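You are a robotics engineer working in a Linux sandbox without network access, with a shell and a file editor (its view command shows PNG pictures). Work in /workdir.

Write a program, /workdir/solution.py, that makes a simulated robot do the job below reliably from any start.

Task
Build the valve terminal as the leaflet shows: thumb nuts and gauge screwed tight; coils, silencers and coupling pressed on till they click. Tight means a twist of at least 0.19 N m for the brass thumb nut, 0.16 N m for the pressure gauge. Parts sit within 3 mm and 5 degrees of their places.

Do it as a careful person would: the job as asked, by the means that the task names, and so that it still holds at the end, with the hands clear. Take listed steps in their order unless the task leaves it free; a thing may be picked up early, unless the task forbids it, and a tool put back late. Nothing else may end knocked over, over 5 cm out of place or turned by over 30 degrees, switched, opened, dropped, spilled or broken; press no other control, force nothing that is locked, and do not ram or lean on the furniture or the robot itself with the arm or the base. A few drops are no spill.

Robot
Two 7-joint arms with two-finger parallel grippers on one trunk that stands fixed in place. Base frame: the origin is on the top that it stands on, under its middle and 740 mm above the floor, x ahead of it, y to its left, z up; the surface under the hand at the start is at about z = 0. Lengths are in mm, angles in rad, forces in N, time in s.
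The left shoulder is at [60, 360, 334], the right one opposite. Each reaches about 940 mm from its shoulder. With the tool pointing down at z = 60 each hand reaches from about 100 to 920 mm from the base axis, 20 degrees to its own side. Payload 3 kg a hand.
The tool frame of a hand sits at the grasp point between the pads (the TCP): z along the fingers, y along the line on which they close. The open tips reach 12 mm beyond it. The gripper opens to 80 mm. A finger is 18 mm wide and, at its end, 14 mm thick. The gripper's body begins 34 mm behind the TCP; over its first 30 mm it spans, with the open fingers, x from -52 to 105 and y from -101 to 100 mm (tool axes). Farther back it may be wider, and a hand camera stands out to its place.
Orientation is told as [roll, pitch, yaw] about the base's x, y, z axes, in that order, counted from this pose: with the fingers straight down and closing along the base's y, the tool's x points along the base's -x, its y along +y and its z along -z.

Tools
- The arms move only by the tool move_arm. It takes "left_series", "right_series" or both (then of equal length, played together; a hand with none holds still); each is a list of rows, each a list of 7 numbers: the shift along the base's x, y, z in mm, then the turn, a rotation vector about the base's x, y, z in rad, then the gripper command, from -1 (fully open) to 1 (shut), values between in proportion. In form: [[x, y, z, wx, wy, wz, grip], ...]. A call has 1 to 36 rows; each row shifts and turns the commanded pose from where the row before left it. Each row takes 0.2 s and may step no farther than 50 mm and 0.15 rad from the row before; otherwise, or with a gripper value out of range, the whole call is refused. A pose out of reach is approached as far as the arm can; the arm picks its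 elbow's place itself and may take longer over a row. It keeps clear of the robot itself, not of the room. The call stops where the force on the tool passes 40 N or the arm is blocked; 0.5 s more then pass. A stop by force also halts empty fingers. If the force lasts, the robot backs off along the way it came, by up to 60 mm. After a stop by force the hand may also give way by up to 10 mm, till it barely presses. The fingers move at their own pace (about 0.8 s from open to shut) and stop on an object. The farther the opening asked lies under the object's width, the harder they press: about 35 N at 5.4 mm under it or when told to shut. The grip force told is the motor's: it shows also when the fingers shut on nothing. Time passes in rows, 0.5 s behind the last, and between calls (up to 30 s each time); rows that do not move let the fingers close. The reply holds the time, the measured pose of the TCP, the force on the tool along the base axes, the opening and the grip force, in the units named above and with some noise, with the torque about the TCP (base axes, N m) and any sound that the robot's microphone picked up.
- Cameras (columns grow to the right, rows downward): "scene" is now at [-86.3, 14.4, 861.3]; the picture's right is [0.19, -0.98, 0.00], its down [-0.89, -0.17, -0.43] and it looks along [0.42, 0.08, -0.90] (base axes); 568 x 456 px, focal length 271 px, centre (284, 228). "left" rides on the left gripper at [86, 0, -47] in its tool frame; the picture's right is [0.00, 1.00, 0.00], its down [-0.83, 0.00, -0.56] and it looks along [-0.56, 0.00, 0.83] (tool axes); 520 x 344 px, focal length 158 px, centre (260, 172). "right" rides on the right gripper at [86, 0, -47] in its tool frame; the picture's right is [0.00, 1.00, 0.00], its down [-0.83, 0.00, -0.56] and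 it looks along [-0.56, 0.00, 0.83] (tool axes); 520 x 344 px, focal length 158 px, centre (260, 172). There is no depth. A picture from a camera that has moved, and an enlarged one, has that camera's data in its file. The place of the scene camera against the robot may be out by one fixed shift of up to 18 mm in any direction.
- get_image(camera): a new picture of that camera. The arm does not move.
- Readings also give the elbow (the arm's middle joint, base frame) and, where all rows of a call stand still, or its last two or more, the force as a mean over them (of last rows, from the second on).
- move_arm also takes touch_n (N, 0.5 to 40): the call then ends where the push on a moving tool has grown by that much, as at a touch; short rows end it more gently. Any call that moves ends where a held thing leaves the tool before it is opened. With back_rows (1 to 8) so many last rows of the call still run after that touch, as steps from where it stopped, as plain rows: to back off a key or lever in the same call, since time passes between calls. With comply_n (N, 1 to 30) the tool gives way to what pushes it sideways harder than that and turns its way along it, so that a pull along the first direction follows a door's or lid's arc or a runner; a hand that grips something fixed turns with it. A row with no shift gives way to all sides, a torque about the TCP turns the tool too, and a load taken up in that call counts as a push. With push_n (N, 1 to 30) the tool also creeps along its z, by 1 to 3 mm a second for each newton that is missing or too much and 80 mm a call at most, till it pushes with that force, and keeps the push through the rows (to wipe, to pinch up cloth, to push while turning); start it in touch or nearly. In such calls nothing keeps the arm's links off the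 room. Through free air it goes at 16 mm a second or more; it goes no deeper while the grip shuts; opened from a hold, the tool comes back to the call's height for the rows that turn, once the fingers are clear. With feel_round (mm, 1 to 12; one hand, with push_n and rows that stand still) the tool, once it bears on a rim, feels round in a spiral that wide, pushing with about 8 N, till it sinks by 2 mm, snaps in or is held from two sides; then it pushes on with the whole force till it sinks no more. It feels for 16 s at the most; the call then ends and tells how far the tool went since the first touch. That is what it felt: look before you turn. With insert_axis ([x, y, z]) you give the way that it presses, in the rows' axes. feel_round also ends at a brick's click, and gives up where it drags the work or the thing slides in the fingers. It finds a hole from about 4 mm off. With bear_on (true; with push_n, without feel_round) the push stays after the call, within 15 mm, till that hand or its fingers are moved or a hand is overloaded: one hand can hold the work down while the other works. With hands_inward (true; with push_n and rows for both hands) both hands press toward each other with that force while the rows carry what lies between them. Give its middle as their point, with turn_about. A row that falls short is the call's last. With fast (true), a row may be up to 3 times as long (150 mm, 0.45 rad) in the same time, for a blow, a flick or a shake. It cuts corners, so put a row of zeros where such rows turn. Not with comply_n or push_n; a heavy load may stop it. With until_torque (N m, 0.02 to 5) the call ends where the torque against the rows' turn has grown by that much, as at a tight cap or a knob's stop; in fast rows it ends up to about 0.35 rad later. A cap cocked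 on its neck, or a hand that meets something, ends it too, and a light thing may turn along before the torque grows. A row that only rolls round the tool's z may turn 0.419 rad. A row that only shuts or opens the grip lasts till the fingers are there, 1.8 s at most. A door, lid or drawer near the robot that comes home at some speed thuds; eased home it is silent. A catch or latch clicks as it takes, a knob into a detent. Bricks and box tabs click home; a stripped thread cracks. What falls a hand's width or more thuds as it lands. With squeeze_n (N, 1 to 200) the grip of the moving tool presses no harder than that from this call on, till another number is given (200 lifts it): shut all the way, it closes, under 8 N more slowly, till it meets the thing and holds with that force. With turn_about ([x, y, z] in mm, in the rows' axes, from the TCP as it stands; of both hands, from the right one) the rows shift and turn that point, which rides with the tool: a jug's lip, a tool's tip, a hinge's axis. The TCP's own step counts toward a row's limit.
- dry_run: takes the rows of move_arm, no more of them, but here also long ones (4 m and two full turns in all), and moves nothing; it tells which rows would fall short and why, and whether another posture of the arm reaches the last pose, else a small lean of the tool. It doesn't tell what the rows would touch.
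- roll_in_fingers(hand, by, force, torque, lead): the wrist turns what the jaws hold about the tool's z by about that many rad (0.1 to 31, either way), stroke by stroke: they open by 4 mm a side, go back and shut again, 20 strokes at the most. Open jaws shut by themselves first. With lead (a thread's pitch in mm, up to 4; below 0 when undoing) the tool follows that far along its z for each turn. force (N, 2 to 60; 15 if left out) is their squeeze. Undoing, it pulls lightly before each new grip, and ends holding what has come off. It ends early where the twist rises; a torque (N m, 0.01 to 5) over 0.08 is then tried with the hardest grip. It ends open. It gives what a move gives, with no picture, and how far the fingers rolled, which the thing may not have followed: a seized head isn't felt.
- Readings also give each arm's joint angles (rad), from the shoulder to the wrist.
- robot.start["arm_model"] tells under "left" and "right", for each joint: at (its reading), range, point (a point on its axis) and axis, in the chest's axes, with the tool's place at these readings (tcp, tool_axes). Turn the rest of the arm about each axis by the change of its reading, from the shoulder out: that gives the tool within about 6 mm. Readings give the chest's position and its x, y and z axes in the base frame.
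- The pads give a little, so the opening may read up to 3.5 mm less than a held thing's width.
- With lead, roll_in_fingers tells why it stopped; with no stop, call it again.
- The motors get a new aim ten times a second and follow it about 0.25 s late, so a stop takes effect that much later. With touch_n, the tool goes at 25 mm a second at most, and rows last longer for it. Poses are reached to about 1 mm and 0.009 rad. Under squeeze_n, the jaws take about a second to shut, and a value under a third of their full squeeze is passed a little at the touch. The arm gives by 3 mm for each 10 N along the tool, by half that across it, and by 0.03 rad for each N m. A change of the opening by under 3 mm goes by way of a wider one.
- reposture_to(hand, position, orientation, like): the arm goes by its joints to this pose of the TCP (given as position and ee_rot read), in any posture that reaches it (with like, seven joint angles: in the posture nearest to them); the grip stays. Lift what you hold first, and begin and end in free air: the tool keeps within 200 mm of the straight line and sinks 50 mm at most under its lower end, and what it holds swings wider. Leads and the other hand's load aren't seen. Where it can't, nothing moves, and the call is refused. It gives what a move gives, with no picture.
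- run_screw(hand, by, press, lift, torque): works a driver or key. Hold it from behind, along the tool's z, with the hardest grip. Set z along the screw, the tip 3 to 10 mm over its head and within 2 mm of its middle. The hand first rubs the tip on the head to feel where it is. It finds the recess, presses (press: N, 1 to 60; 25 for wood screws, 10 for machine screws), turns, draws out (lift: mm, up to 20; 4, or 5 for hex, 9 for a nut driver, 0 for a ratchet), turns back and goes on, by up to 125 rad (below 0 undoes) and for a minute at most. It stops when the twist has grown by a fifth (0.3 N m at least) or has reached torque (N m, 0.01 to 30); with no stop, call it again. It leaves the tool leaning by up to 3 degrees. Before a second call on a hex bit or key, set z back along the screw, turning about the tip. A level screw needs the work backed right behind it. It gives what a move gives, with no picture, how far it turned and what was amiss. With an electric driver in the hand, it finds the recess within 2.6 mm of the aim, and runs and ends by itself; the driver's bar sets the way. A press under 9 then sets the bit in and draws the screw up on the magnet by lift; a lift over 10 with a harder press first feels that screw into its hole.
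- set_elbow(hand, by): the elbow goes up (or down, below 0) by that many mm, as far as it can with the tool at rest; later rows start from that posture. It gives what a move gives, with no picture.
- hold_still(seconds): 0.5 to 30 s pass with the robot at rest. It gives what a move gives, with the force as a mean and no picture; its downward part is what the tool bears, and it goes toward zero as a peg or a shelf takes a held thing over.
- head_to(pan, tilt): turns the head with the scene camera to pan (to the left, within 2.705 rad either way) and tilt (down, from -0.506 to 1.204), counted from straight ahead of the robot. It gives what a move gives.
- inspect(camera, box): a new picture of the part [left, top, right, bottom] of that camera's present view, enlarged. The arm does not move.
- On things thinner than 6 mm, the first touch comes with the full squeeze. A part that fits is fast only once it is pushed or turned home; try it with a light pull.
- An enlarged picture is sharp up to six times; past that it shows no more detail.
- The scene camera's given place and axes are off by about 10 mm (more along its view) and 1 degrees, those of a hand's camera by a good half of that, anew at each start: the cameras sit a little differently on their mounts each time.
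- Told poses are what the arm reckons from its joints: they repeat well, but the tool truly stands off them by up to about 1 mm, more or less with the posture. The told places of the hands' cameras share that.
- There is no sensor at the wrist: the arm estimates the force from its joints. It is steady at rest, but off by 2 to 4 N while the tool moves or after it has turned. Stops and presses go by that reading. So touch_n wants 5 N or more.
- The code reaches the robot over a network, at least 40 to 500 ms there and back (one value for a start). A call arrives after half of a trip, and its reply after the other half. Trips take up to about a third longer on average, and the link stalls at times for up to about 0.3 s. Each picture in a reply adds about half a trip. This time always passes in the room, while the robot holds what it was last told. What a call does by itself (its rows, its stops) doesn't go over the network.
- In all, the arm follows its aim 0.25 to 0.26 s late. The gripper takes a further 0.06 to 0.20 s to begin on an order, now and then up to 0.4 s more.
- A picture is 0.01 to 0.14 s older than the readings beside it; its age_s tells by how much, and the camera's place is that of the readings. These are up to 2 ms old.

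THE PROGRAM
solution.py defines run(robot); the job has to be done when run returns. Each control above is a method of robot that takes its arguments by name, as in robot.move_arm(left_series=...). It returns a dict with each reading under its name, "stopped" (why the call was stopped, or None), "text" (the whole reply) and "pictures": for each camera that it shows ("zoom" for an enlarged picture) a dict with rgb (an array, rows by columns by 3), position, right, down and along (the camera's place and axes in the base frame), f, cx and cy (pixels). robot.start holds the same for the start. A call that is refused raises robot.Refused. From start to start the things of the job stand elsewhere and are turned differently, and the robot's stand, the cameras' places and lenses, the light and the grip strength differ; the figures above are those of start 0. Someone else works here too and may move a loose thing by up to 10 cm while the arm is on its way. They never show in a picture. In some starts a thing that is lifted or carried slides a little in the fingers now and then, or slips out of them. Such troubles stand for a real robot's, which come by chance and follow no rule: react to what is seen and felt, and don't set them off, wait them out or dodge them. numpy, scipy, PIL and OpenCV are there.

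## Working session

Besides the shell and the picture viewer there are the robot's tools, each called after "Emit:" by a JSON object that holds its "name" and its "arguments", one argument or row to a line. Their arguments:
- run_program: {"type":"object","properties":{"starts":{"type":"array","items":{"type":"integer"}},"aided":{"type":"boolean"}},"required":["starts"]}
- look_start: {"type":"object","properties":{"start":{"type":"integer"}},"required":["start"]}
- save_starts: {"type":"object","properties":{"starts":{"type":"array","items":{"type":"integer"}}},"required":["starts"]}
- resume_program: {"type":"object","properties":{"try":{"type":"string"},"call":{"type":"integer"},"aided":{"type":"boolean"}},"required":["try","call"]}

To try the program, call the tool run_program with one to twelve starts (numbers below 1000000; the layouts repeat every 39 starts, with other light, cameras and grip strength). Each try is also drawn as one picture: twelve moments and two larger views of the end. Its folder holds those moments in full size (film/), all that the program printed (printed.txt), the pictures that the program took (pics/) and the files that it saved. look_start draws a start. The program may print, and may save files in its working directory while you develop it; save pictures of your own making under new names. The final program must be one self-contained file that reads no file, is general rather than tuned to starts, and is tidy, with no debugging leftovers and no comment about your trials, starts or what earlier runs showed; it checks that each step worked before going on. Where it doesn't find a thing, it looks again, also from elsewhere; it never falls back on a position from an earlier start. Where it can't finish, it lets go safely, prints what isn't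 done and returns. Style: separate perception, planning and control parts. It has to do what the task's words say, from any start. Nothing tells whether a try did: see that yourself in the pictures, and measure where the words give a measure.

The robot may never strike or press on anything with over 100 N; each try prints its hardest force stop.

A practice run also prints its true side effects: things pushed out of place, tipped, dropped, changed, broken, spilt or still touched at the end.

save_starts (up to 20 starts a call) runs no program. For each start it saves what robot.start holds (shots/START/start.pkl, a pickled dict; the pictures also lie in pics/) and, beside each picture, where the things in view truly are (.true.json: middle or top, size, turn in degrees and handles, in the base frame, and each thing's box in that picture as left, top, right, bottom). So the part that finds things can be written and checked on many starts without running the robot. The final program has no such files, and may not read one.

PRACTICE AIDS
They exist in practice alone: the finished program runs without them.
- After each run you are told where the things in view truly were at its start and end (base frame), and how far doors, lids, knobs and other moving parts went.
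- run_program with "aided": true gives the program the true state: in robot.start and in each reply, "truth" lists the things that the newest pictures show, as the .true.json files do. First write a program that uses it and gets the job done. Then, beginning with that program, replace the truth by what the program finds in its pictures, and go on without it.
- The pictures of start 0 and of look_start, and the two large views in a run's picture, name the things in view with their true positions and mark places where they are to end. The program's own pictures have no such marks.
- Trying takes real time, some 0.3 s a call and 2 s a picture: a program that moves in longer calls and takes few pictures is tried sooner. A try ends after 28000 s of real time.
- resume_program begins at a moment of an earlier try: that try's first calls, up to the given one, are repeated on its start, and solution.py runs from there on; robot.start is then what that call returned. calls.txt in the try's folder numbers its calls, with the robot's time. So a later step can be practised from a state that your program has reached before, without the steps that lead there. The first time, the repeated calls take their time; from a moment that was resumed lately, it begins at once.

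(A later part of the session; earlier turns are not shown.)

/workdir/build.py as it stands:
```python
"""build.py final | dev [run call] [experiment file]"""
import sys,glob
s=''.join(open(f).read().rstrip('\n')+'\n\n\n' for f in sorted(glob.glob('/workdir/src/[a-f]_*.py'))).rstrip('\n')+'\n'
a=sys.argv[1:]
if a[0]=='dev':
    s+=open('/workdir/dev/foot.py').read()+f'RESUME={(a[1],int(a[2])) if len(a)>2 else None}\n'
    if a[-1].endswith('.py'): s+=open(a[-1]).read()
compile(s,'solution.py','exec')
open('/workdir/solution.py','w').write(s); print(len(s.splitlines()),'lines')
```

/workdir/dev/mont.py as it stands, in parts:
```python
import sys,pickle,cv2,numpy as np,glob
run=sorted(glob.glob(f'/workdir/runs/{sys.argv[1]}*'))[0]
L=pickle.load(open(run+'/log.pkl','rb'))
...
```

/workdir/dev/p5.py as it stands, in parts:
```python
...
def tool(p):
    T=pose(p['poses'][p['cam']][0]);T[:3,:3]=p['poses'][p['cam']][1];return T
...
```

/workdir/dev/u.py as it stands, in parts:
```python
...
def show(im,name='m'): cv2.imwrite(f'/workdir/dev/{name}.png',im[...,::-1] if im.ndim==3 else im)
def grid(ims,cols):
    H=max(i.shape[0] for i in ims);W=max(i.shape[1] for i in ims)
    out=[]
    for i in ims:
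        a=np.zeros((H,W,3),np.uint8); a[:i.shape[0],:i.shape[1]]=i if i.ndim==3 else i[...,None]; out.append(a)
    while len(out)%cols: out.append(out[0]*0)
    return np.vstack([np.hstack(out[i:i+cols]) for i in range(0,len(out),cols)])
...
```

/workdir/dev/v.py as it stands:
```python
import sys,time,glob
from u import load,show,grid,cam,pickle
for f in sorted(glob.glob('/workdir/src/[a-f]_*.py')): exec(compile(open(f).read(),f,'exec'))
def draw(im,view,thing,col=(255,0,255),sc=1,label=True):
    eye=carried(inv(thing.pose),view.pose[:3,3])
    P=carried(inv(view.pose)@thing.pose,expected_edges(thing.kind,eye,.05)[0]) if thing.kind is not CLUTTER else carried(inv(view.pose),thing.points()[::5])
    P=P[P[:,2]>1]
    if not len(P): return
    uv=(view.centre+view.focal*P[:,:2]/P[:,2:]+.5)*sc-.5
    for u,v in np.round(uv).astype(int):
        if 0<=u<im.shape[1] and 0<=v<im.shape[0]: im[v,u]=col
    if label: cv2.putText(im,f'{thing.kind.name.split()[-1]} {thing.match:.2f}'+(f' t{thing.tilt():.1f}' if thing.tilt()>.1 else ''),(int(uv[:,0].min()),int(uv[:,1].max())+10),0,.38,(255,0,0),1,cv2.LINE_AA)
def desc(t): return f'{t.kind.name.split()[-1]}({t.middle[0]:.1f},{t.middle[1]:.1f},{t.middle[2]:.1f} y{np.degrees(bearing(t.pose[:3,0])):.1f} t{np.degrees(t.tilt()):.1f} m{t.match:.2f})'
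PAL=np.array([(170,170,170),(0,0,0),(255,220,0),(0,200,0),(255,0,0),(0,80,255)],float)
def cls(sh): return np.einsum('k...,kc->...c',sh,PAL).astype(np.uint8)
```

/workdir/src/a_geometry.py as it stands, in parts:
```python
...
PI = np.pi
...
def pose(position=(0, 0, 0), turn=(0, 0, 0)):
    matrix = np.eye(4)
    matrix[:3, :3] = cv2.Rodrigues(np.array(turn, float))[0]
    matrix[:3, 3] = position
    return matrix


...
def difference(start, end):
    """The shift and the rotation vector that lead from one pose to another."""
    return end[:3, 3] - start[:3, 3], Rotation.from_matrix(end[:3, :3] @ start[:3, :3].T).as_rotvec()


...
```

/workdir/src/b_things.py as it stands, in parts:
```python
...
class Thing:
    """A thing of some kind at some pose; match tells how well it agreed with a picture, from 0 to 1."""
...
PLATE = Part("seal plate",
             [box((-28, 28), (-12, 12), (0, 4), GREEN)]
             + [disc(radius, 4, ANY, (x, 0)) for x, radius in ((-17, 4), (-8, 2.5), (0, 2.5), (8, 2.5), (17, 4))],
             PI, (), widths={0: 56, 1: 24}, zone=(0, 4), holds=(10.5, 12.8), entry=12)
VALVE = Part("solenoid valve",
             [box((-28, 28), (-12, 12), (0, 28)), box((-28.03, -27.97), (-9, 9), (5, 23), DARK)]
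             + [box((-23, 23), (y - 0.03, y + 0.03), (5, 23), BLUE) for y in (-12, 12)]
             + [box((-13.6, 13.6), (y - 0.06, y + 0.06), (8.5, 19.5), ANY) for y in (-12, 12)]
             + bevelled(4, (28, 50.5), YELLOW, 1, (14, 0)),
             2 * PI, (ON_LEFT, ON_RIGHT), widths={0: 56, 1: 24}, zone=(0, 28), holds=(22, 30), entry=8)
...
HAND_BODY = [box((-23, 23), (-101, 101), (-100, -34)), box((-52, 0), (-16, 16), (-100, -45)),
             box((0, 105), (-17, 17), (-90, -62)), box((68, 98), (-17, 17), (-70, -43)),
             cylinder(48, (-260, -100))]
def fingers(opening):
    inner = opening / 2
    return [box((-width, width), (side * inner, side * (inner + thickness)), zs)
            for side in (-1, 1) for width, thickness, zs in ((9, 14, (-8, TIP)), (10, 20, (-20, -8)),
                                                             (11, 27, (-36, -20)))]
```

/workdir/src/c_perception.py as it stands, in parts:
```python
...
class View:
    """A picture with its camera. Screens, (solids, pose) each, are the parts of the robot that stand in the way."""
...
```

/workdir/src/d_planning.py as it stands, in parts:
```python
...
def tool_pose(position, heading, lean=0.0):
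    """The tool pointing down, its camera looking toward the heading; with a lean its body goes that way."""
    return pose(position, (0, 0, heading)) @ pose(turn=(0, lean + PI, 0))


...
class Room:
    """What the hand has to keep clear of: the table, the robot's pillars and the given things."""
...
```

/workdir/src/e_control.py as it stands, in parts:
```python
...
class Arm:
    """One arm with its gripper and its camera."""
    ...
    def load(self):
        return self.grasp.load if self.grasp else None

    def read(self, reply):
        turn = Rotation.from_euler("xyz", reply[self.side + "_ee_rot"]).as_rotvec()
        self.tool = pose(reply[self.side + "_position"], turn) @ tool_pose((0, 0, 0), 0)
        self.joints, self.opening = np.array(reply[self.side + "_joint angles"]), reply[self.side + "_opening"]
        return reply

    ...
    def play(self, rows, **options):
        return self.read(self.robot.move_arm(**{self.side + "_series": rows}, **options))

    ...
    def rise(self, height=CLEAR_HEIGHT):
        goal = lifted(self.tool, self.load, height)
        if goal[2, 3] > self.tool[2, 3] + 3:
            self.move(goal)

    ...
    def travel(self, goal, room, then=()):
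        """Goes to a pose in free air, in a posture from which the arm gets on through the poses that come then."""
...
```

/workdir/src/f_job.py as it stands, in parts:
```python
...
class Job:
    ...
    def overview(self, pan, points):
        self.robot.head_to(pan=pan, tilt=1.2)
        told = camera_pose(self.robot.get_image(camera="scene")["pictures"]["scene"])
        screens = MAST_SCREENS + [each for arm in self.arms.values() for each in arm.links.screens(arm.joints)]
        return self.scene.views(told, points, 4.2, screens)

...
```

```bash
cd /workdir/runs && grep -E 'push_n' 012_start3/out.txt | cut -c1-420 | sed 's/ q \[[^]]*\]//' | head -14; cat > ../dev/pics.py <<'E'
import sys,glob
from u import *
run=sorted(glob.glob(f'/workdir/runs/{sys.argv[1]}*'))[0]
ims=[]
for n in sys.argv[2:]:
    f=glob.glob(f'{run}/pics/{int(n):03d}_*.png')
    if not f: print('no',n); continue
    im=cv2.imread(f[0])[...,::-1].copy(); cv2.putText(im,n,(3,16),0,.6,(255,0,0),2); ims.append(im)
show(grid(ims,min(3,len(ims))))
E
cd ../dev; grep -B1 fit_load ../runs/012_start3/out.txt | grep -o '#[0-9]*' | tr '\n' ' '; python pics.py 012_start3 71 96 121 170 196 201
```

```text
  #76 t97  {left: 10, push_n: 8, comply_n: 3} [355.6, -33.0, 40.2] [0.0, 0.0, -1.569] F [-3.4, -1.0, 6.2] T 0.13 o 55.1
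  #103 t143  {right: 10, push_n: 8, comply_n: 3} [355.1, -77.0, 43.1] [0.004, -0.002, 1.571] F [-0.3, -0.6, 0.8] T 0.0 o 55.1
  #104 t148  {right: 6, push_n: 10, feel_round: 3} [354.8, -76.2, 40.6] [0.0, 0.0, 1.573] F [4.4, -1.3, 1.8] T -0.11 o 55.1 q  the right tool went since the first touch: [0.0, 0.4, 0.0] stopped in row 6 (right hand): the force on the tool passed its limit at 40 N (the readings are from after the stop); the commanded pose is now the measured one
  #127 t178  {right: 9, push_n: 8, comply_n: 3} [355.3, -121.5, 48.6] [0.003, -0.002, -1.564] F [-1.3, -3.6, 5.4] T -0.01 o 55.4
  #128 t180  {right: 6, push_n: 10, feel_round: 3} [355.1, -122.6, 40.8] [0.003, 0.007, -1.572] F [0.3, -0.3, 1.1] T -0.01 o 55.4 q  the right tool went since the first touch: [-0.5, -0.9, -7.9] stopped in row 6 (right hand): the force on the tool passed its limit at 40 N (the readings are from after the stop); the commanded pose is now the measured one
  #151 t210  {right: 9, push_n: 8, comply_n: 3} [355.6, -165.6, 44.4] [0.003, 0.002, 1.571] F [0.7, -0.9, 0.6] T 0.17 o 55.1
  #152 t215  {right: 6, push_n: 10, feel_round: 3} [354.7, -165.6, 40.7] [-0.004, -0.004, 1.576] F [1.6, -1.4, 1.0] T 0.1 o 55.1 q  the right tool went since the first touch: [-1.0, -0.1, 0.2] stopped in row 6 (right hand): it sank and bears again, or is held from two sides; the commanded pose is now the measured one
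  #175 t245  {right: 8, push_n: 8, comply_n: 3} [354.8, -33.5, 54.5] [-0.005, -0.002, 1.576] F [-1.0, -0.6, 6.5] T 0.08 o 55.8 q 
  #205 t285  {right: 8, push_n: 8, comply_n: 3} [355.3, -76.1, 55.4] [0.007, 0.129, 1.573] F [1.6, 2.6, 1.8] T -0.15 o 55.8 q 
  #206 t290  {right: 6, push_n: 10, feel_round: 3} [355.4, -75.8, 55.5] [0.005, 0.143, 1.573] F [0.1, -0.8, -0.2] T -0.17 o 55.8 q  the right tool went since the first touch: [0.1, 0.3, 0.2] stopped in row 6 (right hand): it sank and bears again, or is held from two sides; the commanded pose is now the measured one
  #215 t300  {right: 8, push_n: 8, comply_n: 3} [355.9, -76.4, 60.2] [0.003, 0.129, 1.567] F [-0.1, 3.8, 4.1] T -0.01 o 55.8 q 
  #216 t305  {right: 6, push_n: 10, feel_round: 3} [355.0, -75.8, 55.3] [0.005, 0.134, 1.569] F [0.7, 0.6, 0.3] T -0.02 o 55.8 q  the right tool went since the first touch: [-0.6, 0.2, -4.7] stopped in row 6 (right hand): it sank and bears again, or is held from two sides; the commanded pose is now the measured one
  #225 t314  {right: 8, push_n: 8, comply_n: 3} [355.2, -76.0, 55.3] [0.002, 0.133, 1.573] F [-0.9, 0.9, 7.0] T -0.11 o 55.8 q 
  #226 t320  {right: 6, push_n: 10, feel_round: 3} [355.4, -75.7, 55.5] [0.004, 0.145, 1.576] F [0.8, -0.7, -0.9] T -0.26 o 55.8 q  the right tool went since the first touch: [0.2, 0.2, 0.2] stopped in row 6 (right hand): it sank and bears again, or is held from two sides; the commanded pose is now the measured one
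#72 #99 #123 #147 #171 #196 #201 #211 #221 #231 #241 #251 #261 #271 #281 #291 #317 #372 #394 no 71
no 96
no 121
no 170
no 196
no 201Traceback (most recent call last):
  File "/workdir/dev/pics.py", line 9, in <module>
    show(grid(ims,min(3,len(ims))))
         ~~~~^^^^^^^^^^^^^^^^^^^^^
  File "/workdir/dev/u.py", line 22, in grid
    H=max(i.shape[0] for i in ims);W=max(i.shape[1] for i in ims)
ValueError: max() iterable argument is empty
```

View /workdir/dev/m.png

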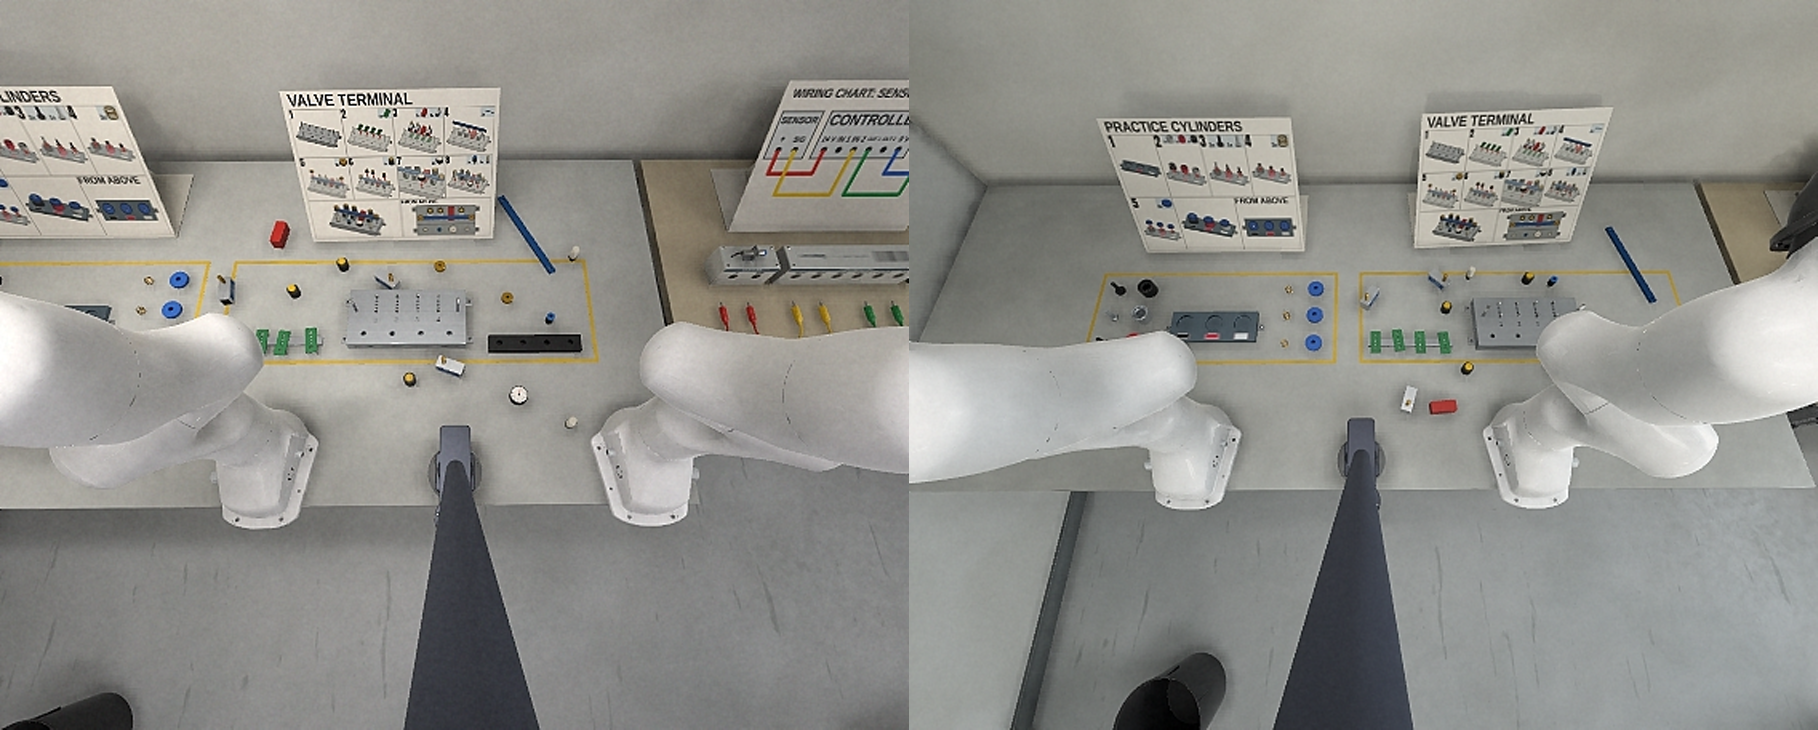

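```bash
cd /workdir/dev; ls ../runs/012_start3/pics | wc -l; ls ../runs/012_start3/pics | tail -3; cat ../runs/012_start3/pics/072_zoom.json; python pics.py 012_start3 72 99 123 171 196 201; sed -n '/== put_on 1/,/== put_on 3/p' ../runs/012_start3/out.txt | sed 's/ q \[[^]]*\]//' | cut -c1-150 | grep -v -E 'inspect|dry ok|take_stock|plan'
```

```text
754
970_zoom.png
971_zoom.json
971_zoom.png
{"position": [281.5, 180.7, 82.6], "right": [0.997, -0.0784, 0.0009], "down": [-0.0652, -0.8232, 0.564], "along": [-0.0434, -0.5623, -0.8258], "f": 537.1, "cx": 295.7, "cy": 10.6, "age_s": 0.033}no 99
no 123
no 171
no 196
no 201
== put_on 1 seal plate call 79 t100
  #81 t109  {left: 36} [233.1, 739.3, 299.1] [0.004, 0.002, 1.075] F [4.4, -4.4, 0.8] T -0.14 o 64.0
  #82 t110  {left: 4} [150.3, 810.2, 320.0] [-0.005, 0.007, 1.366] F [3.5, -3.3, -0.1] T -0.15 o 64.0 q 
  #84 t119  {right: 36} [309.6, 139.1, 118.9] [-0.004, 0.002, 1.553] F [-1.0, 2.6, -0.1] T 0.04 o 73.9
  #85 t120  {right: 1} [275.0, 159.3, 114.1] [-0.004, 0.002, 1.637] F [0.6, 2.1, 1.4] T 0.06 o 73.9 q 
  #87 t123  {right: 1} [276.2, 158.4, 114.2] [0.007, 0.0, 1.637] F [-0.9, 2.7, 0.7] T 0.03 o 73.9 q 
  #88 t124  {right: 3} [275.7, 158.8, 33.5] [0.0, -0.004, 1.637] F [-1.1, 2.7, 1.5] T 0.09 o 73.9 q 
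fit[fetch]: plate(275.6,158.6,10.0 y-176.2 t0.0 m0.93) -> plate(275.7,158.5,9.9 y-176.0 t0.1 m0.98)
fit[fetch]: plate(275.7,158.5,9.9 y-176.0 t0.1 m0.98) -> plate(275.6,158.7,9.8 y-176.1 t0.1 m0.95)
  #90 t125  {right: 2} [275.7, 158.9, 33.7] [0.0, 0.005, 1.637] F [-1.0, 3.5, 1.1] T 0.07 o 73.9 q 
  #91 t126  {right: 2} [275.7, 158.9, 33.7] [0.0, 0.005, 1.637] F [-0.9, 3.2, 1.1] T 0.07 o 73.9 q 
  #92 t128  {right: 2} [275.3, 158.2, 34.0] [0.0, -0.004, 1.646] F [-1.0, 2.8, 0.5] T 0.1 o 73.9 q 
  #93 t129  {right: 4, touch_n: 8} [275.4, 158.9, 21.3] [0.0, 0.005, 1.636] F [0.1, 1.0, -0.6] T 0.02 o 73.9 q 
  #94 t131  {right: 1} [275.4, 158.8, 21.1] [0.0, 0.005, 1.636] F [0.1, 0.7, -0.2] T 0.01 o 55.1 q 
  #95 t132  {right: 5} [275.7, 158.7, 114.0] [0.0, 0.005, 1.636] F [-0.8, -0.9, -1.1] T 0.06 o 55.1 q 
  #97 t135  {right: 7} [354.5, -76.1, 113.8] [-0.003, -0.002, 1.573] F [-1.5, -1.5, -0.2] T -0.04 o 55.1 q 
  #98 t137  {right: 2} [355.4, -77.8, 69.2] [0.004, 0.007, 1.573] F [-1.6, 0.1, -0.2] T -0.04 o 55.1 q 
fit_load: plate(0.2,0.0,11.5 y90.0 t179.8 m1.00) -> plate(-0.1,-0.0,11.5 y89.9 t179.8 m0.89) 
  #100 t138  {right: 2} [355.3, -76.8, 56.0] [-0.005, -0.002, 1.573] F [0.2, -0.3, 0.0] T -0.04 o 55.1 q 
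  #101 t139  {right: 2} [355.1, -78.0, 56.0] [0.004, 0.009, 1.573] F [-0.4, -0.2, 0.3] T -0.05 o 55.1 q 
  #102 t140  {right: 2} [355.4, -76.9, 57.0] [0.004, 0.0, 1.572] F [-0.6, -1.1, -0.9] T -0.08 o 55.1 q 
  #103 t143  {right: 10, push_n: 8, comply_n: 3} [355.1, -77.0, 43.1] [0.004, -0.002, 1.571] F [-0.3, -0.6, 0.8] T 0.0 o 55.1
  #104 t148  {right: 6, push_n: 10, feel_round: 3} [354.8, -76.2, 40.6] [0.0, 0.0, 1.573] F [4.4, -1.3, 1.8] T -0.11 o 55.1 q  the right tool went sin
  #105 t149  {right: 1} [354.7, -76.5, 40.8] [0.005, 0.002, 1.571] F [-0.3, -0.7, 0.3] T -0.1 o 64.0 q 
  #106 t151  {right: 3} [354.6, -76.8, 114.6] [0.002, -0.002, 1.572] F [-0.6, -0.5, -1.4] T -0.07 o 64.0 q 
fit[seen_on_seat]: plate(355.4,-77.1,28.0 y0.1 t0.0 m1.00) -> plate(355.3,-77.0,27.4 y0.2 t0.1 m1.00)
== put_on 2 seal plate call 107 t151
  #109 t154  {right: 9} [277.2, 263.8, 113.1] [0.002, 0.005, 1.501] F [-0.7, -0.3, -1.2] T -0.04 o 73.9
  #111 t156  {right: 1} [275.2, 266.0, 113.3] [-0.003, 0.0, 1.527] F [0.3, -0.2, -0.2] T -0.06 o 73.9 q 
  #112 t157  {right: 3} [275.5, 265.4, 34.3] [-0.002, -0.005, 1.525] F [0.5, -0.6, 0.3] T 0.0 o 73.9 q 
fit[fetch]: plate(275.6,265.6,10.0 y177.4 t0.0 m0.92) -> plate(276.0,265.5,9.9 y177.6 t0.1 m0.95)
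fit[fetch]: plate(276.0,265.5,9.9 y177.6 t0.1 m0.95) -> plate(275.8,265.6,9.8 y177.5 t0.1 m0.93)
  #114 t158  {right: 2} [275.8, 265.7, 34.2] [-0.002, 0.004, 1.525] F [0.6, -0.6, -0.6] T -0.05 o 73.9 q 
  #115 t160  {right: 2} [275.8, 265.7, 34.2] [0.007, 0.004, 1.526] F [0.6, -0.7, -0.8] T -0.03 o 73.9 q 
  #116 t160  {right: 2} [276.2, 265.2, 33.4] [-0.002, -0.005, 1.526] F [0.5, -0.5, -0.9] T 0.03 o 73.9 q 
  #117 t162  {right: 4, touch_n: 8} [275.5, 265.6, 20.1] [-0.002, 0.004, 1.525] F [-0.9, -0.1, 1.0] T -0.09 o 73.9 q 
  #118 t164  {right: 1} [276.0, 265.6, 20.2] [-0.002, 0.002, 1.531] F [-0.5, 0.3, 1.1] T -0.09 o 55.4 q 
  #119 t166  {right: 6} [275.3, 265.3, 114.1] [-0.002, 0.003, 1.529] F [-0.7, -1.2, -0.5] T -0.14 o 55.4 q 
  #121 t171  {right: 23} [355.5, -121.1, 114.4] [0.003, 0.003, -1.569] F [-1.0, -0.4, 0.6] T -0.1 o 55.4
  #122 t172  {right: 2} [356.1, -120.3, 66.8] [0.002, 0.002, -1.571] F [-0.6, 0.3, 0.8] T -0.01 o 55.4 q 
fit_load: plate(-0.1,0.0,10.3 y90.0 t179.9 m1.00) -> plate(-0.3,-0.1,11.9 y90.1 t179.8 m0.85) 
  #124 t174  {right: 2} [354.7, -120.9, 56.5] [-0.009, 0.002, -1.564] F [0.7, -0.8, 0.9] T -0.02 o 55.4 q 
  #125 t175  {right: 2} [355.8, -120.9, 57.8] [0.003, 0.009, -1.573] F [-0.4, -0.7, 1.5] T -0.06 o 55.4 q 
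  #126 t176  {right: 2} [355.4, -120.7, 56.3] [0.003, 0.0, -1.562] F [-0.6, -0.2, 0.8] T -0.11 o 55.4 q 
  #127 t178  {right: 9, push_n: 8, comply_n: 3} [355.3, -121.5, 48.6] [0.003, -0.002, -1.564] F [-1.3, -3.6, 5.4] T -0.01 o 55.4
  #128 t180  {right: 6, push_n: 10, feel_round: 3} [355.1, -122.6, 40.8] [0.003, 0.007, -1.572] F [0.3, -0.3, 1.1] T -0.01 o 55.4 q  the right tool we
  #129 t182  {right: 1} [355.1, -122.5, 40.8] [0.003, 0.007, -1.572] F [0.4, 0.2, 1.3] T -0.04 o 64.4 q 
  #130 t183  {right: 3} [354.9, -122.3, 114.0] [0.003, 0.007, -1.572] F [-0.5, -0.8, -0.1] T -0.1 o 64.4 q 
fit[seen_on_seat]: plate(355.4,-121.1,28.0 y0.1 t0.0 m1.00) -> plate(355.2,-121.2,27.4 y-0.3 t0.2 m1.00)
== put_on 3 seal plate call 131 t183
```

```bash
cd /workdir/runs/012_start3; ls pics | grep png | sort -n | head -60 | tr '\n' ' '; echo; grep inspect out.txt | head -56 | grep -o '#[0-9]*' | tr '\n' ' '; echo; grep inspect calls.txt | head -56 | cut -d' ' -f1 | tr '\n' ' '
cd /workdir; cat > dev/x1.py <<'E'
def experiment(robot):
    a=Arm(robot,'right'); a.rise(308); a.travel(tool_pose((420,-380,150),0),Room([]))
    def go(d,n=1,**k):
        p=a.tool.copy(); a.play([[*[x/n for x in d],-1.]]*n+[[0,0,0,0,0,0,-1.]],**k); s,t=difference(p,a.tool); print('D',d,n,'->',s.round(1),(t*1000).round(0),a.tool[:3,3],flush=True)
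    for d in [.2]*8+[-.3]*6+[.45,.45,.55,-.55,.7,-.7,1.4,-1.4,10.3,-10.0,10.3,-10,10.3,-10]: go([d,0,0,0,0,0])
    for d in [.002]*8+[-.003]*5+[.006,-.006]: go([0,0,0,0,d,0])
    for d in [.002]*6: go([0,0,0,0,0,d])
    for d in [0]*3: go([0,0,0,0,0,d])
E
python build.py dev dev/x1.py
```

```text
000_left.png 000_right.png 000_scene.png 008_scene.png 009_zoom.png 010_zoom.png 011_zoom.png 012_zoom.png 013_zoom.png 014_zoom.png 018_zoom.png 021_zoom.png 024_zoom.png 028_zoom.png 031_zoom.png 039_zoom.png 042_zoom.png 046_zoom.png 049_zoom.png 052_zoom.png 058_scene.png 059_zoom.png 060_zoom.png 061_zoom.png 062_zoom.png 063_zoom.png 064_zoom.png 069_zoom.png 072_zoom.png 084_zoom.png 093_zoom.png 102_zoom.png 105_zoom.png 117_zoom.png 127_zoom.png 130_zoom.png 133_zoom.png 145_zoom.png 154_zoom.png 157_zoom.png 161_zoom.png 172_zoom.png 181_zoom.png 184_zoom.png 187_zoom.png 199_zoom.png 206_zoom.png 210_zoom.png 215_zoom.png 226_zoom.png 231_zoom.png 242_zoom.png 253_zoom.png 264_zoom.png 275_zoom.png 286_zoom.png 297_zoom.png 307_zoom.png 318_zoom.png 328_zoom.png 
#7 #8 #9 #10 #11 #12 #15 #18 #21 #24 #27 #33 #36 #39 #42 #45 #51 #52 #53 #54 #55 #56 #59 #62 #72 #79 #86 #89 #99 #107 #110 #113 #123 #131 #134 #137 #147 #155 #158 #161 #171 #178 #181 #186 #196 #201 #211 #221 #231 #241 #251 #261 #271 #281 #291 #299 
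7 8 9 10 11 12 15 18 21 24 27 33 36 39 42 45 51 52 53 54 55 56 59 62 72 79 86 89 99 107 110 113 123 131 134 137 147 155 158 161 171 178 181 186 196 201 211 221 231 241 251 261 271 281 291 299 1804 lines
```

Emit:
{"name": "run_program", "arguments": {
  "starts": [3],
  "aided": true
}}

```text
start 3: the program ran to its end; ended at 55 s after 54 calls; force stops 0; side effects: none; picture: runs/013_start3/film.png
truly, at the start (base frame, mm): seal plate middle [276.0, 94.0, 12.0], turned -94.0 degrees; solenoid valve middle [249.0, 331.0, 26.0], turned 75.0 degrees; seal plate middle [275.0, 157.0, 12.0], turned -86.0 degrees; solenoid valve middle [189.0, 201.0, 26.0], turned 71.0 degrees; seal plate middle [281.0, 216.0, 12.0], turned -80.0 degrees; blanking block middle [497.0, 328.0, 14.0], turned 34.0 degrees; seal plate middle [275.0, 265.0, 12.0], turned -93.0 degrees; solenoid valve middle [413.0, 206.0, 26.0], turned 177.0 degrees; clamp bar middle [498.0, 35.0, 4.0], turned -97.0 degrees; brass thumb nut middle [444.0, -507.0, 8.0], turned -170.0 degrees; brass thumb nut middle [378.0, -321.0, 8.0], turned -84.0 degrees; valve coil middle [485.0, -164.0, 14.0], turned -63.0 degrees; valve coil middle [180.0, -35.0, 14.0], turned -132.0 degrees; valve coil middle [408.0, 96.0, 14.0], turned -10.0 degrees; pressure gauge middle [170.0, -98.0, 17.0], turned 105.0 degrees; silencer middle [483.0, -215.0, 23.0], turned 45.0 degrees
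truly, at the end (base frame, mm): seal plate middle [276.0, 94.0, 12.0], turned -94.0 degrees; solenoid valve middle [249.0, 331.0, 26.0], turned 75.0 degrees; seal plate middle [275.0, 157.0, 12.0], turned -86.0 degrees; solenoid valve middle [189.0, 201.0, 26.0], turned 71.0 degrees; seal plate middle [281.0, 216.0, 12.0], turned -80.0 degrees; blanking block middle [497.0, 328.0, 14.0], turned 34.0 degrees; seal plate middle [275.0, 265.0, 12.0], turned -93.0 degrees; solenoid valve middle [413.0, 206.0, 26.0], turned 177.0 degrees; clamp bar middle [498.0, 35.0, 4.0], turned -97.0 degrees; brass thumb nut middle [444.0, -507.0, 8.0], turned -170.0 degrees; brass thumb nut middle [378.0, -321.0, 8.0], turned -84.0 degrees; valve coil middle [485.0, -164.0, 14.0], turned -63.0 degrees; valve coil middle [180.0, -35.0, 14.0], turned -132.0 degrees; valve coil middle [408.0, 96.0, 14.0], turned -10.0 degrees; pressure gauge middle [170.0, -98.0, 17.0], turned 105.0 degrees; silencer middle [483.0, -215.0, 23.0], turned 45.0 degrees
```

```bash
cd /workdir/runs; grep '^D' 013*/out.txt
```

```text
D [0.2, 0, 0, 0, 0, 0] 1 -> [0.1 0.1 0.1] [-2.  2. -0.] [ 420.1 -380.   149.8]
D [0.2, 0, 0, 0, 0, 0] 1 -> [0. 0. 0.] [0. 0. 0.] [ 420.1 -380.   149.8]
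D [0.2, 0, 0, 0, 0, 0] 1 -> [0. 0. 0.] [0. 0. 0.] [ 420.1 -380.   149.8]
D [0.2, 0, 0, 0, 0, 0] 1 -> [ 0.9  0.  -0.2] [0. 0. 0.] [ 421.  -380.   149.6]
D [0.2, 0, 0, 0, 0, 0] 1 -> [0. 0. 0.] [0. 0. 0.] [ 421.  -380.   149.6]
D [0.2, 0, 0, 0, 0, 0] 1 -> [0. 0. 0.] [0. 0. 0.] [ 421.  -380.   149.6]
D [0.2, 0, 0, 0, 0, 0] 1 -> [0. 0. 0.] [0. 0. 0.] [ 421.  -380.   149.6]
D [0.2, 0, 0, 0, 0, 0] 1 -> [0. 0. 0.] [0. 0. 0.] [ 421.  -380.   149.6]
D [-0.3, 0, 0, 0, 0, 0] 1 -> [0. 0. 0.] [0. 0. 0.] [ 421.  -380.   149.6]
D [-0.3, 0, 0, 0, 0, 0] 1 -> [0. 0. 0.] [0. 0. 0.] [ 421.  -380.   149.6]
D [-0.3, 0, 0, 0, 0, 0] 1 -> [0. 0. 0.] [0. 0. 0.] [ 421.  -380.   149.6]
D [-0.3, 0, 0, 0, 0, 0] 1 -> [0. 0. 0.] [0. 0. 0.] [ 421.  -380.   149.6]
D [-0.3, 0, 0, 0, 0, 0] 1 -> [-0.9  0.   0.2] [0. 0. 0.] [ 420.1 -380.   149.8]
D [-0.3, 0, 0, 0, 0, 0] 1 -> [ 0.   0.  -0.1] [0. 0. 0.] [ 420.1 -380.   149.7]
D [0.45, 0, 0, 0, 0, 0] 1 -> [0. 0. 0.] [0. 0. 0.] [ 420.1 -380.   149.7]
D [0.45, 0, 0, 0, 0, 0] 1 -> [1.1 0.1 0.1] [0. 0. 0.] [ 421.2 -379.9  149.8]
D [0.55, 0, 0, 0, 0, 0] 1 -> [-0.1  0.   0. ] [0. 0. 0.] [ 421.1 -379.9  149.8]
D [-0.55, 0, 0, 0, 0, 0] 1 -> [0.1 0.  0. ] [0. 0. 0.] [ 421.2 -379.9  149.8]
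D [0.7, 0, 0, 0, 0, 0] 1 -> [0. 0. 0.] [0. 0. 0.] [ 421.2 -379.9  149.8]
D [-0.7, 0, 0, 0, 0, 0] 1 -> [0. 0. 0.] [0. 0. 0.] [ 421.2 -379.9  149.8]
D [1.4, 0, 0, 0, 0, 0] 1 -> [ 0.9 -0.1 -0.1] [0. 0. 0.] [ 422.1 -380.   149.7]
D [-1.4, 0, 0, 0, 0, 0] 1 -> [-1.3 -0.1  0. ] [0. 0. 0.] [ 420.8 -380.1  149.7]
D [10.3, 0, 0, 0, 0, 0] 1 -> [10.1  0.   0. ] [0. 0. 0.] [ 430.9 -380.1  149.7]
D [-10.0, 0, 0, 0, 0, 0] 1 -> [-9.5  0.1  0.2] [ 0. -2.  0.] [ 421.4 -380.   149.9]
D [10.3, 0, 0, 0, 0, 0] 1 -> [ 9.5 -0.2  0.2] [0. 2. 0.] [ 430.9 -380.2  150.1]
D [-10, 0, 0, 0, 0, 0] 1 -> [-9.2  0.   0. ] [ 0. -2.  0.] [ 421.7 -380.2  150.1]
D [10.3, 0, 0, 0, 0, 0] 1 -> [ 9.8 -0.2  0. ] [0. 2. 0.] [ 431.5 -380.4  150.1]
D [-10, 0, 0, 0, 0, 0] 1 -> [-9.8  0.2  0. ] [ 0. -2.  0.] [ 421.7 -380.2  150.1]
D [0, 0, 0, 0, 0.002, 0] 1 -> [0.1 0.1 0. ] [0. 2. 0.] [ 421.8 -380.1  150.1]
D [0, 0, 0, 0, 0.002, 0] 1 -> [0. 0. 0.] [0. 0. 0.] [ 421.8 -380.1  150.1]
D [0, 0, 0, 0, 0.002, 0] 1 -> [0.2 0.  0.1] [0. 7. 0.] [ 422.  -380.1  150.2]
D [0, 0, 0, 0, 0.002, 0] 1 -> [-0.1  0.  -0.1] [0. 2. 0.] [ 421.9 -380.1  150.1]
D [0, 0, 0, 0, 0.002, 0] 1 -> [0. 0. 0.] [0. 0. 0.] [ 421.9 -380.1  150.1]
D [0, 0, 0, 0, 0.002, 0] 1 -> [0. 0. 0.] [0. 0. 0.] [ 421.9 -380.1  150.1]
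D [0, 0, 0, 0, 0.002, 0] 1 -> [0. 0. 0.] [0. 0. 0.] [ 421.9 -380.1  150.1]
D [0, 0, 0, 0, 0.002, 0] 1 -> [0.1 0.  0. ] [0. 8. 0.] [ 422.  -380.1  150.1]
D [0, 0, 0, 0, -0.003, 0] 1 -> [0. 0. 0.] [0. 0. 0.] [ 422.  -380.1  150.1]
D [0, 0, 0, 0, -0.003, 0] 1 -> [-0.1 -0.1 -0.1] [ 0. -8.  0.] [ 421.9 -380.2  150. ]
D [0, 0, 0, 0, -0.003, 0] 1 -> [0.  0.1 0.1] [0. 0. 0.] [ 421.9 -380.1  150.1]
D [0, 0, 0, 0, -0.003, 0] 1 -> [0. 0. 0.] [0. 0. 0.] [ 421.9 -380.1  150.1]
D [0, 0, 0, 0, -0.003, 0] 1 -> [-0.2 -0.1 -0.1] [ 0. -9.  0.] [ 421.7 -380.2  150. ]
D [0, 0, 0, 0, 0.006, 0] 1 -> [0.3 0.  0.1] [0. 7. 0.] [ 422.  -380.2  150.1]
D [0, 0, 0, 0, -0.006, 0] 1 -> [-0.3  0.  -0.1] [ 0. -7.  0.] [ 421.7 -380.2  150. ]
D [0, 0, 0, 0, 0, 0.002] 1 -> [0.1 0.  0. ] [0. 0. 0.] [ 421.8 -380.2  150. ]
D [0, 0, 0, 0, 0, 0.002] 1 -> [0. 0. 0.] [0. 0. 0.] [ 421.8 -380.2  150. ]
D [0, 0, 0, 0, 0, 0.002] 1 -> [ 0.   0.  -0.1] [0. 0. 9.] [ 421.8 -380.2  149.9]
D [0, 0, 0, 0, 0, 0.002] 1 -> [0.  0.  0.1] [0. 0. 0.] [ 421.8 -380.2  150. ]
D [0, 0, 0, 0, 0, 0.002] 1 -> [0. 0. 0.] [0. 0. 0.] [ 421.8 -380.2  150. ]
D [0, 0, 0, 0, 0, 0.002] 1 -> [0. 0. 0.] [0. 0. 0.] [ 421.8 -380.2  150. ]
D [0, 0, 0, 0, 0, 0] 1 -> [0. 0. 0.] [0. 0. 0.] [ 421.8 -380.2  150. ]
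D [0, 0, 0, 0, 0, 0] 1 -> [0. 0. 0.] [0. 0. 0.] [ 421.8 -380.2  150. ]
D [0, 0, 0, 0, 0, 0] 1 -> [0. 0. 0.] [0. 0. 0.] [ 421.8 -380.2  150. ]
```

```bash
cd /workdir/dev; cat > pics.py <<'E'
import sys,glob
from u import *
def picfiles(run):
    run=sorted(glob.glob(f'/workdir/runs/{run}'))[0]
    ns=[int(l.split()[0]) for l in open(run+'/calls.txt') if l.split()[-1] in('inspect','get_image')]
    fs=sorted([f for f in glob.glob(run+'/pics/*.png') if '/000_' not in f],key=lambda f:int(f.split('/')[-1].split('_')[0]))
    return dict(zip(ns[len(ns)-len(fs):],fs))
if __name__=='__main__':
    F=picfiles(sys.argv[1]); ims=[]
    for n in sys.argv[2:]:
        im=cv2.imread(F[int(n)])[...,::-1].copy(); cv2.putText(im,n,(3,16),0,.6,(255,0,0),2); ims.append(im)
    show(grid(ims,min(3,len(ims))))
E
python pics.py 012_start3 72 123 171 196 372 394
```

```text
(no output)
```

View /workdir/dev/m.png

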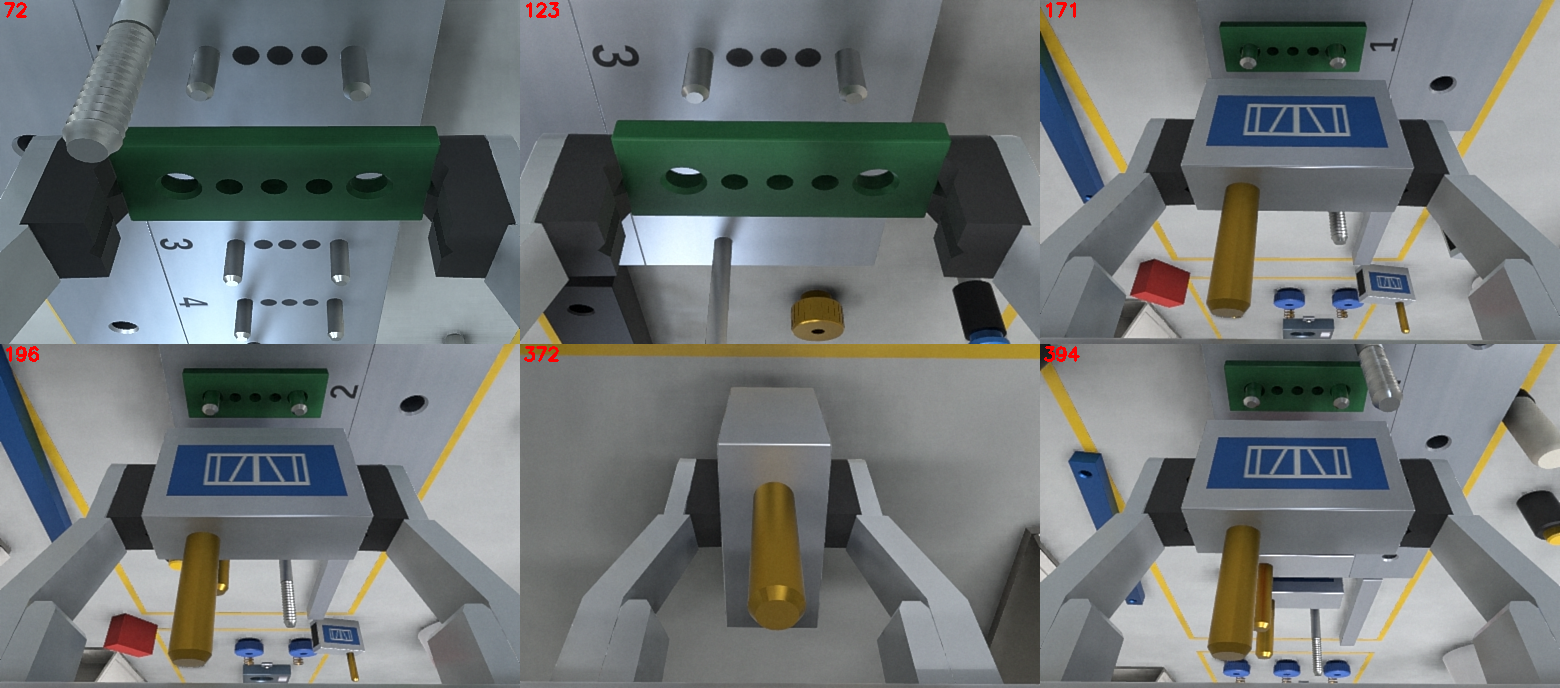

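```bash
cd /workdir/dev; cat >> v.py <<'E'
import json,re
from pics import picfiles
def picture(f):
    p=json.load(open(f[:-4]+'.json')); p['rgb']=cv2.imread(f)[...,::-1].copy(); return p
def runview(run,n):
    "view, picture, tool of the hand picture with that call number"
    L=open(glob.glob(f'/workdir/runs/{run}')[0]+'/out.txt').read().split('\n'); cal={}; last={}; side=None
    for l in L:
        m=re.match(r'  #(\d+) t.*?(left|right).*?\} (\[.*?\]) (\[.*?\]) F .* o ([\d.]+)',l)
        if m: last[m[2]]=(eval(m[3]),eval(m[4]),float(m[5])); side=m[2]
        if l.startswith('calibrate') and side not in cal:
            e=np.array(l.split('[')[1].split(']')[0].split(),float); cal[side]=pose(e[:3],e[3:])
        if l.startswith(f'  #{n} inspect'):
            side=l.split()[2]; P,E,o=last[side]; T=pose(P,Rotation.from_euler('xyz',E).as_rotvec())@tool_pose((0,0,0),0)
            p=picture(picfiles(run)[n]); return View(p,cal[side],[(fingers(o)+HAND_BODY[:1],T)]),p,T
def big(p,sc=1.5): return cv2.resize(p['rgb'],None,fx=sc,fy=sc,interpolation=cv2.INTER_CUBIC)
E
cat > p6.py <<'E'
from v import *
out=[]
for n,k,l in((171,VALVE,(0.1,0,22.5)),(196,VALVE,(-.1,0,22)),(72,PLATE,(-.2,0,10.2)),(123,PLATE,(-.1,0,10.3))):
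    v,p,T=runview('012_start3',n); im=big(p,1.8)
    th=Thing(k,T@pose(l,(0,0,-PI/2))@pose(turn=(PI,0,0))); draw(im,v,th,sc=1.8); out.append(im)
v,p,T=runview('012_start3',186); im=big(p,1.8); draw(im,v,Thing(VALVE,pose((189.3,202.2,0),(0,0,np.radians(160.7)))),sc=1.8); out.append(im)
v,p,T=runview('012_start3',178); im=big(p,1.8); draw(im,v,Thing(VALVE,pose((355.2,-33.1,32))),sc=1.8); out.append(im)
show(grid(out,2))
E
python p6.py
```

```text
(no output)
```

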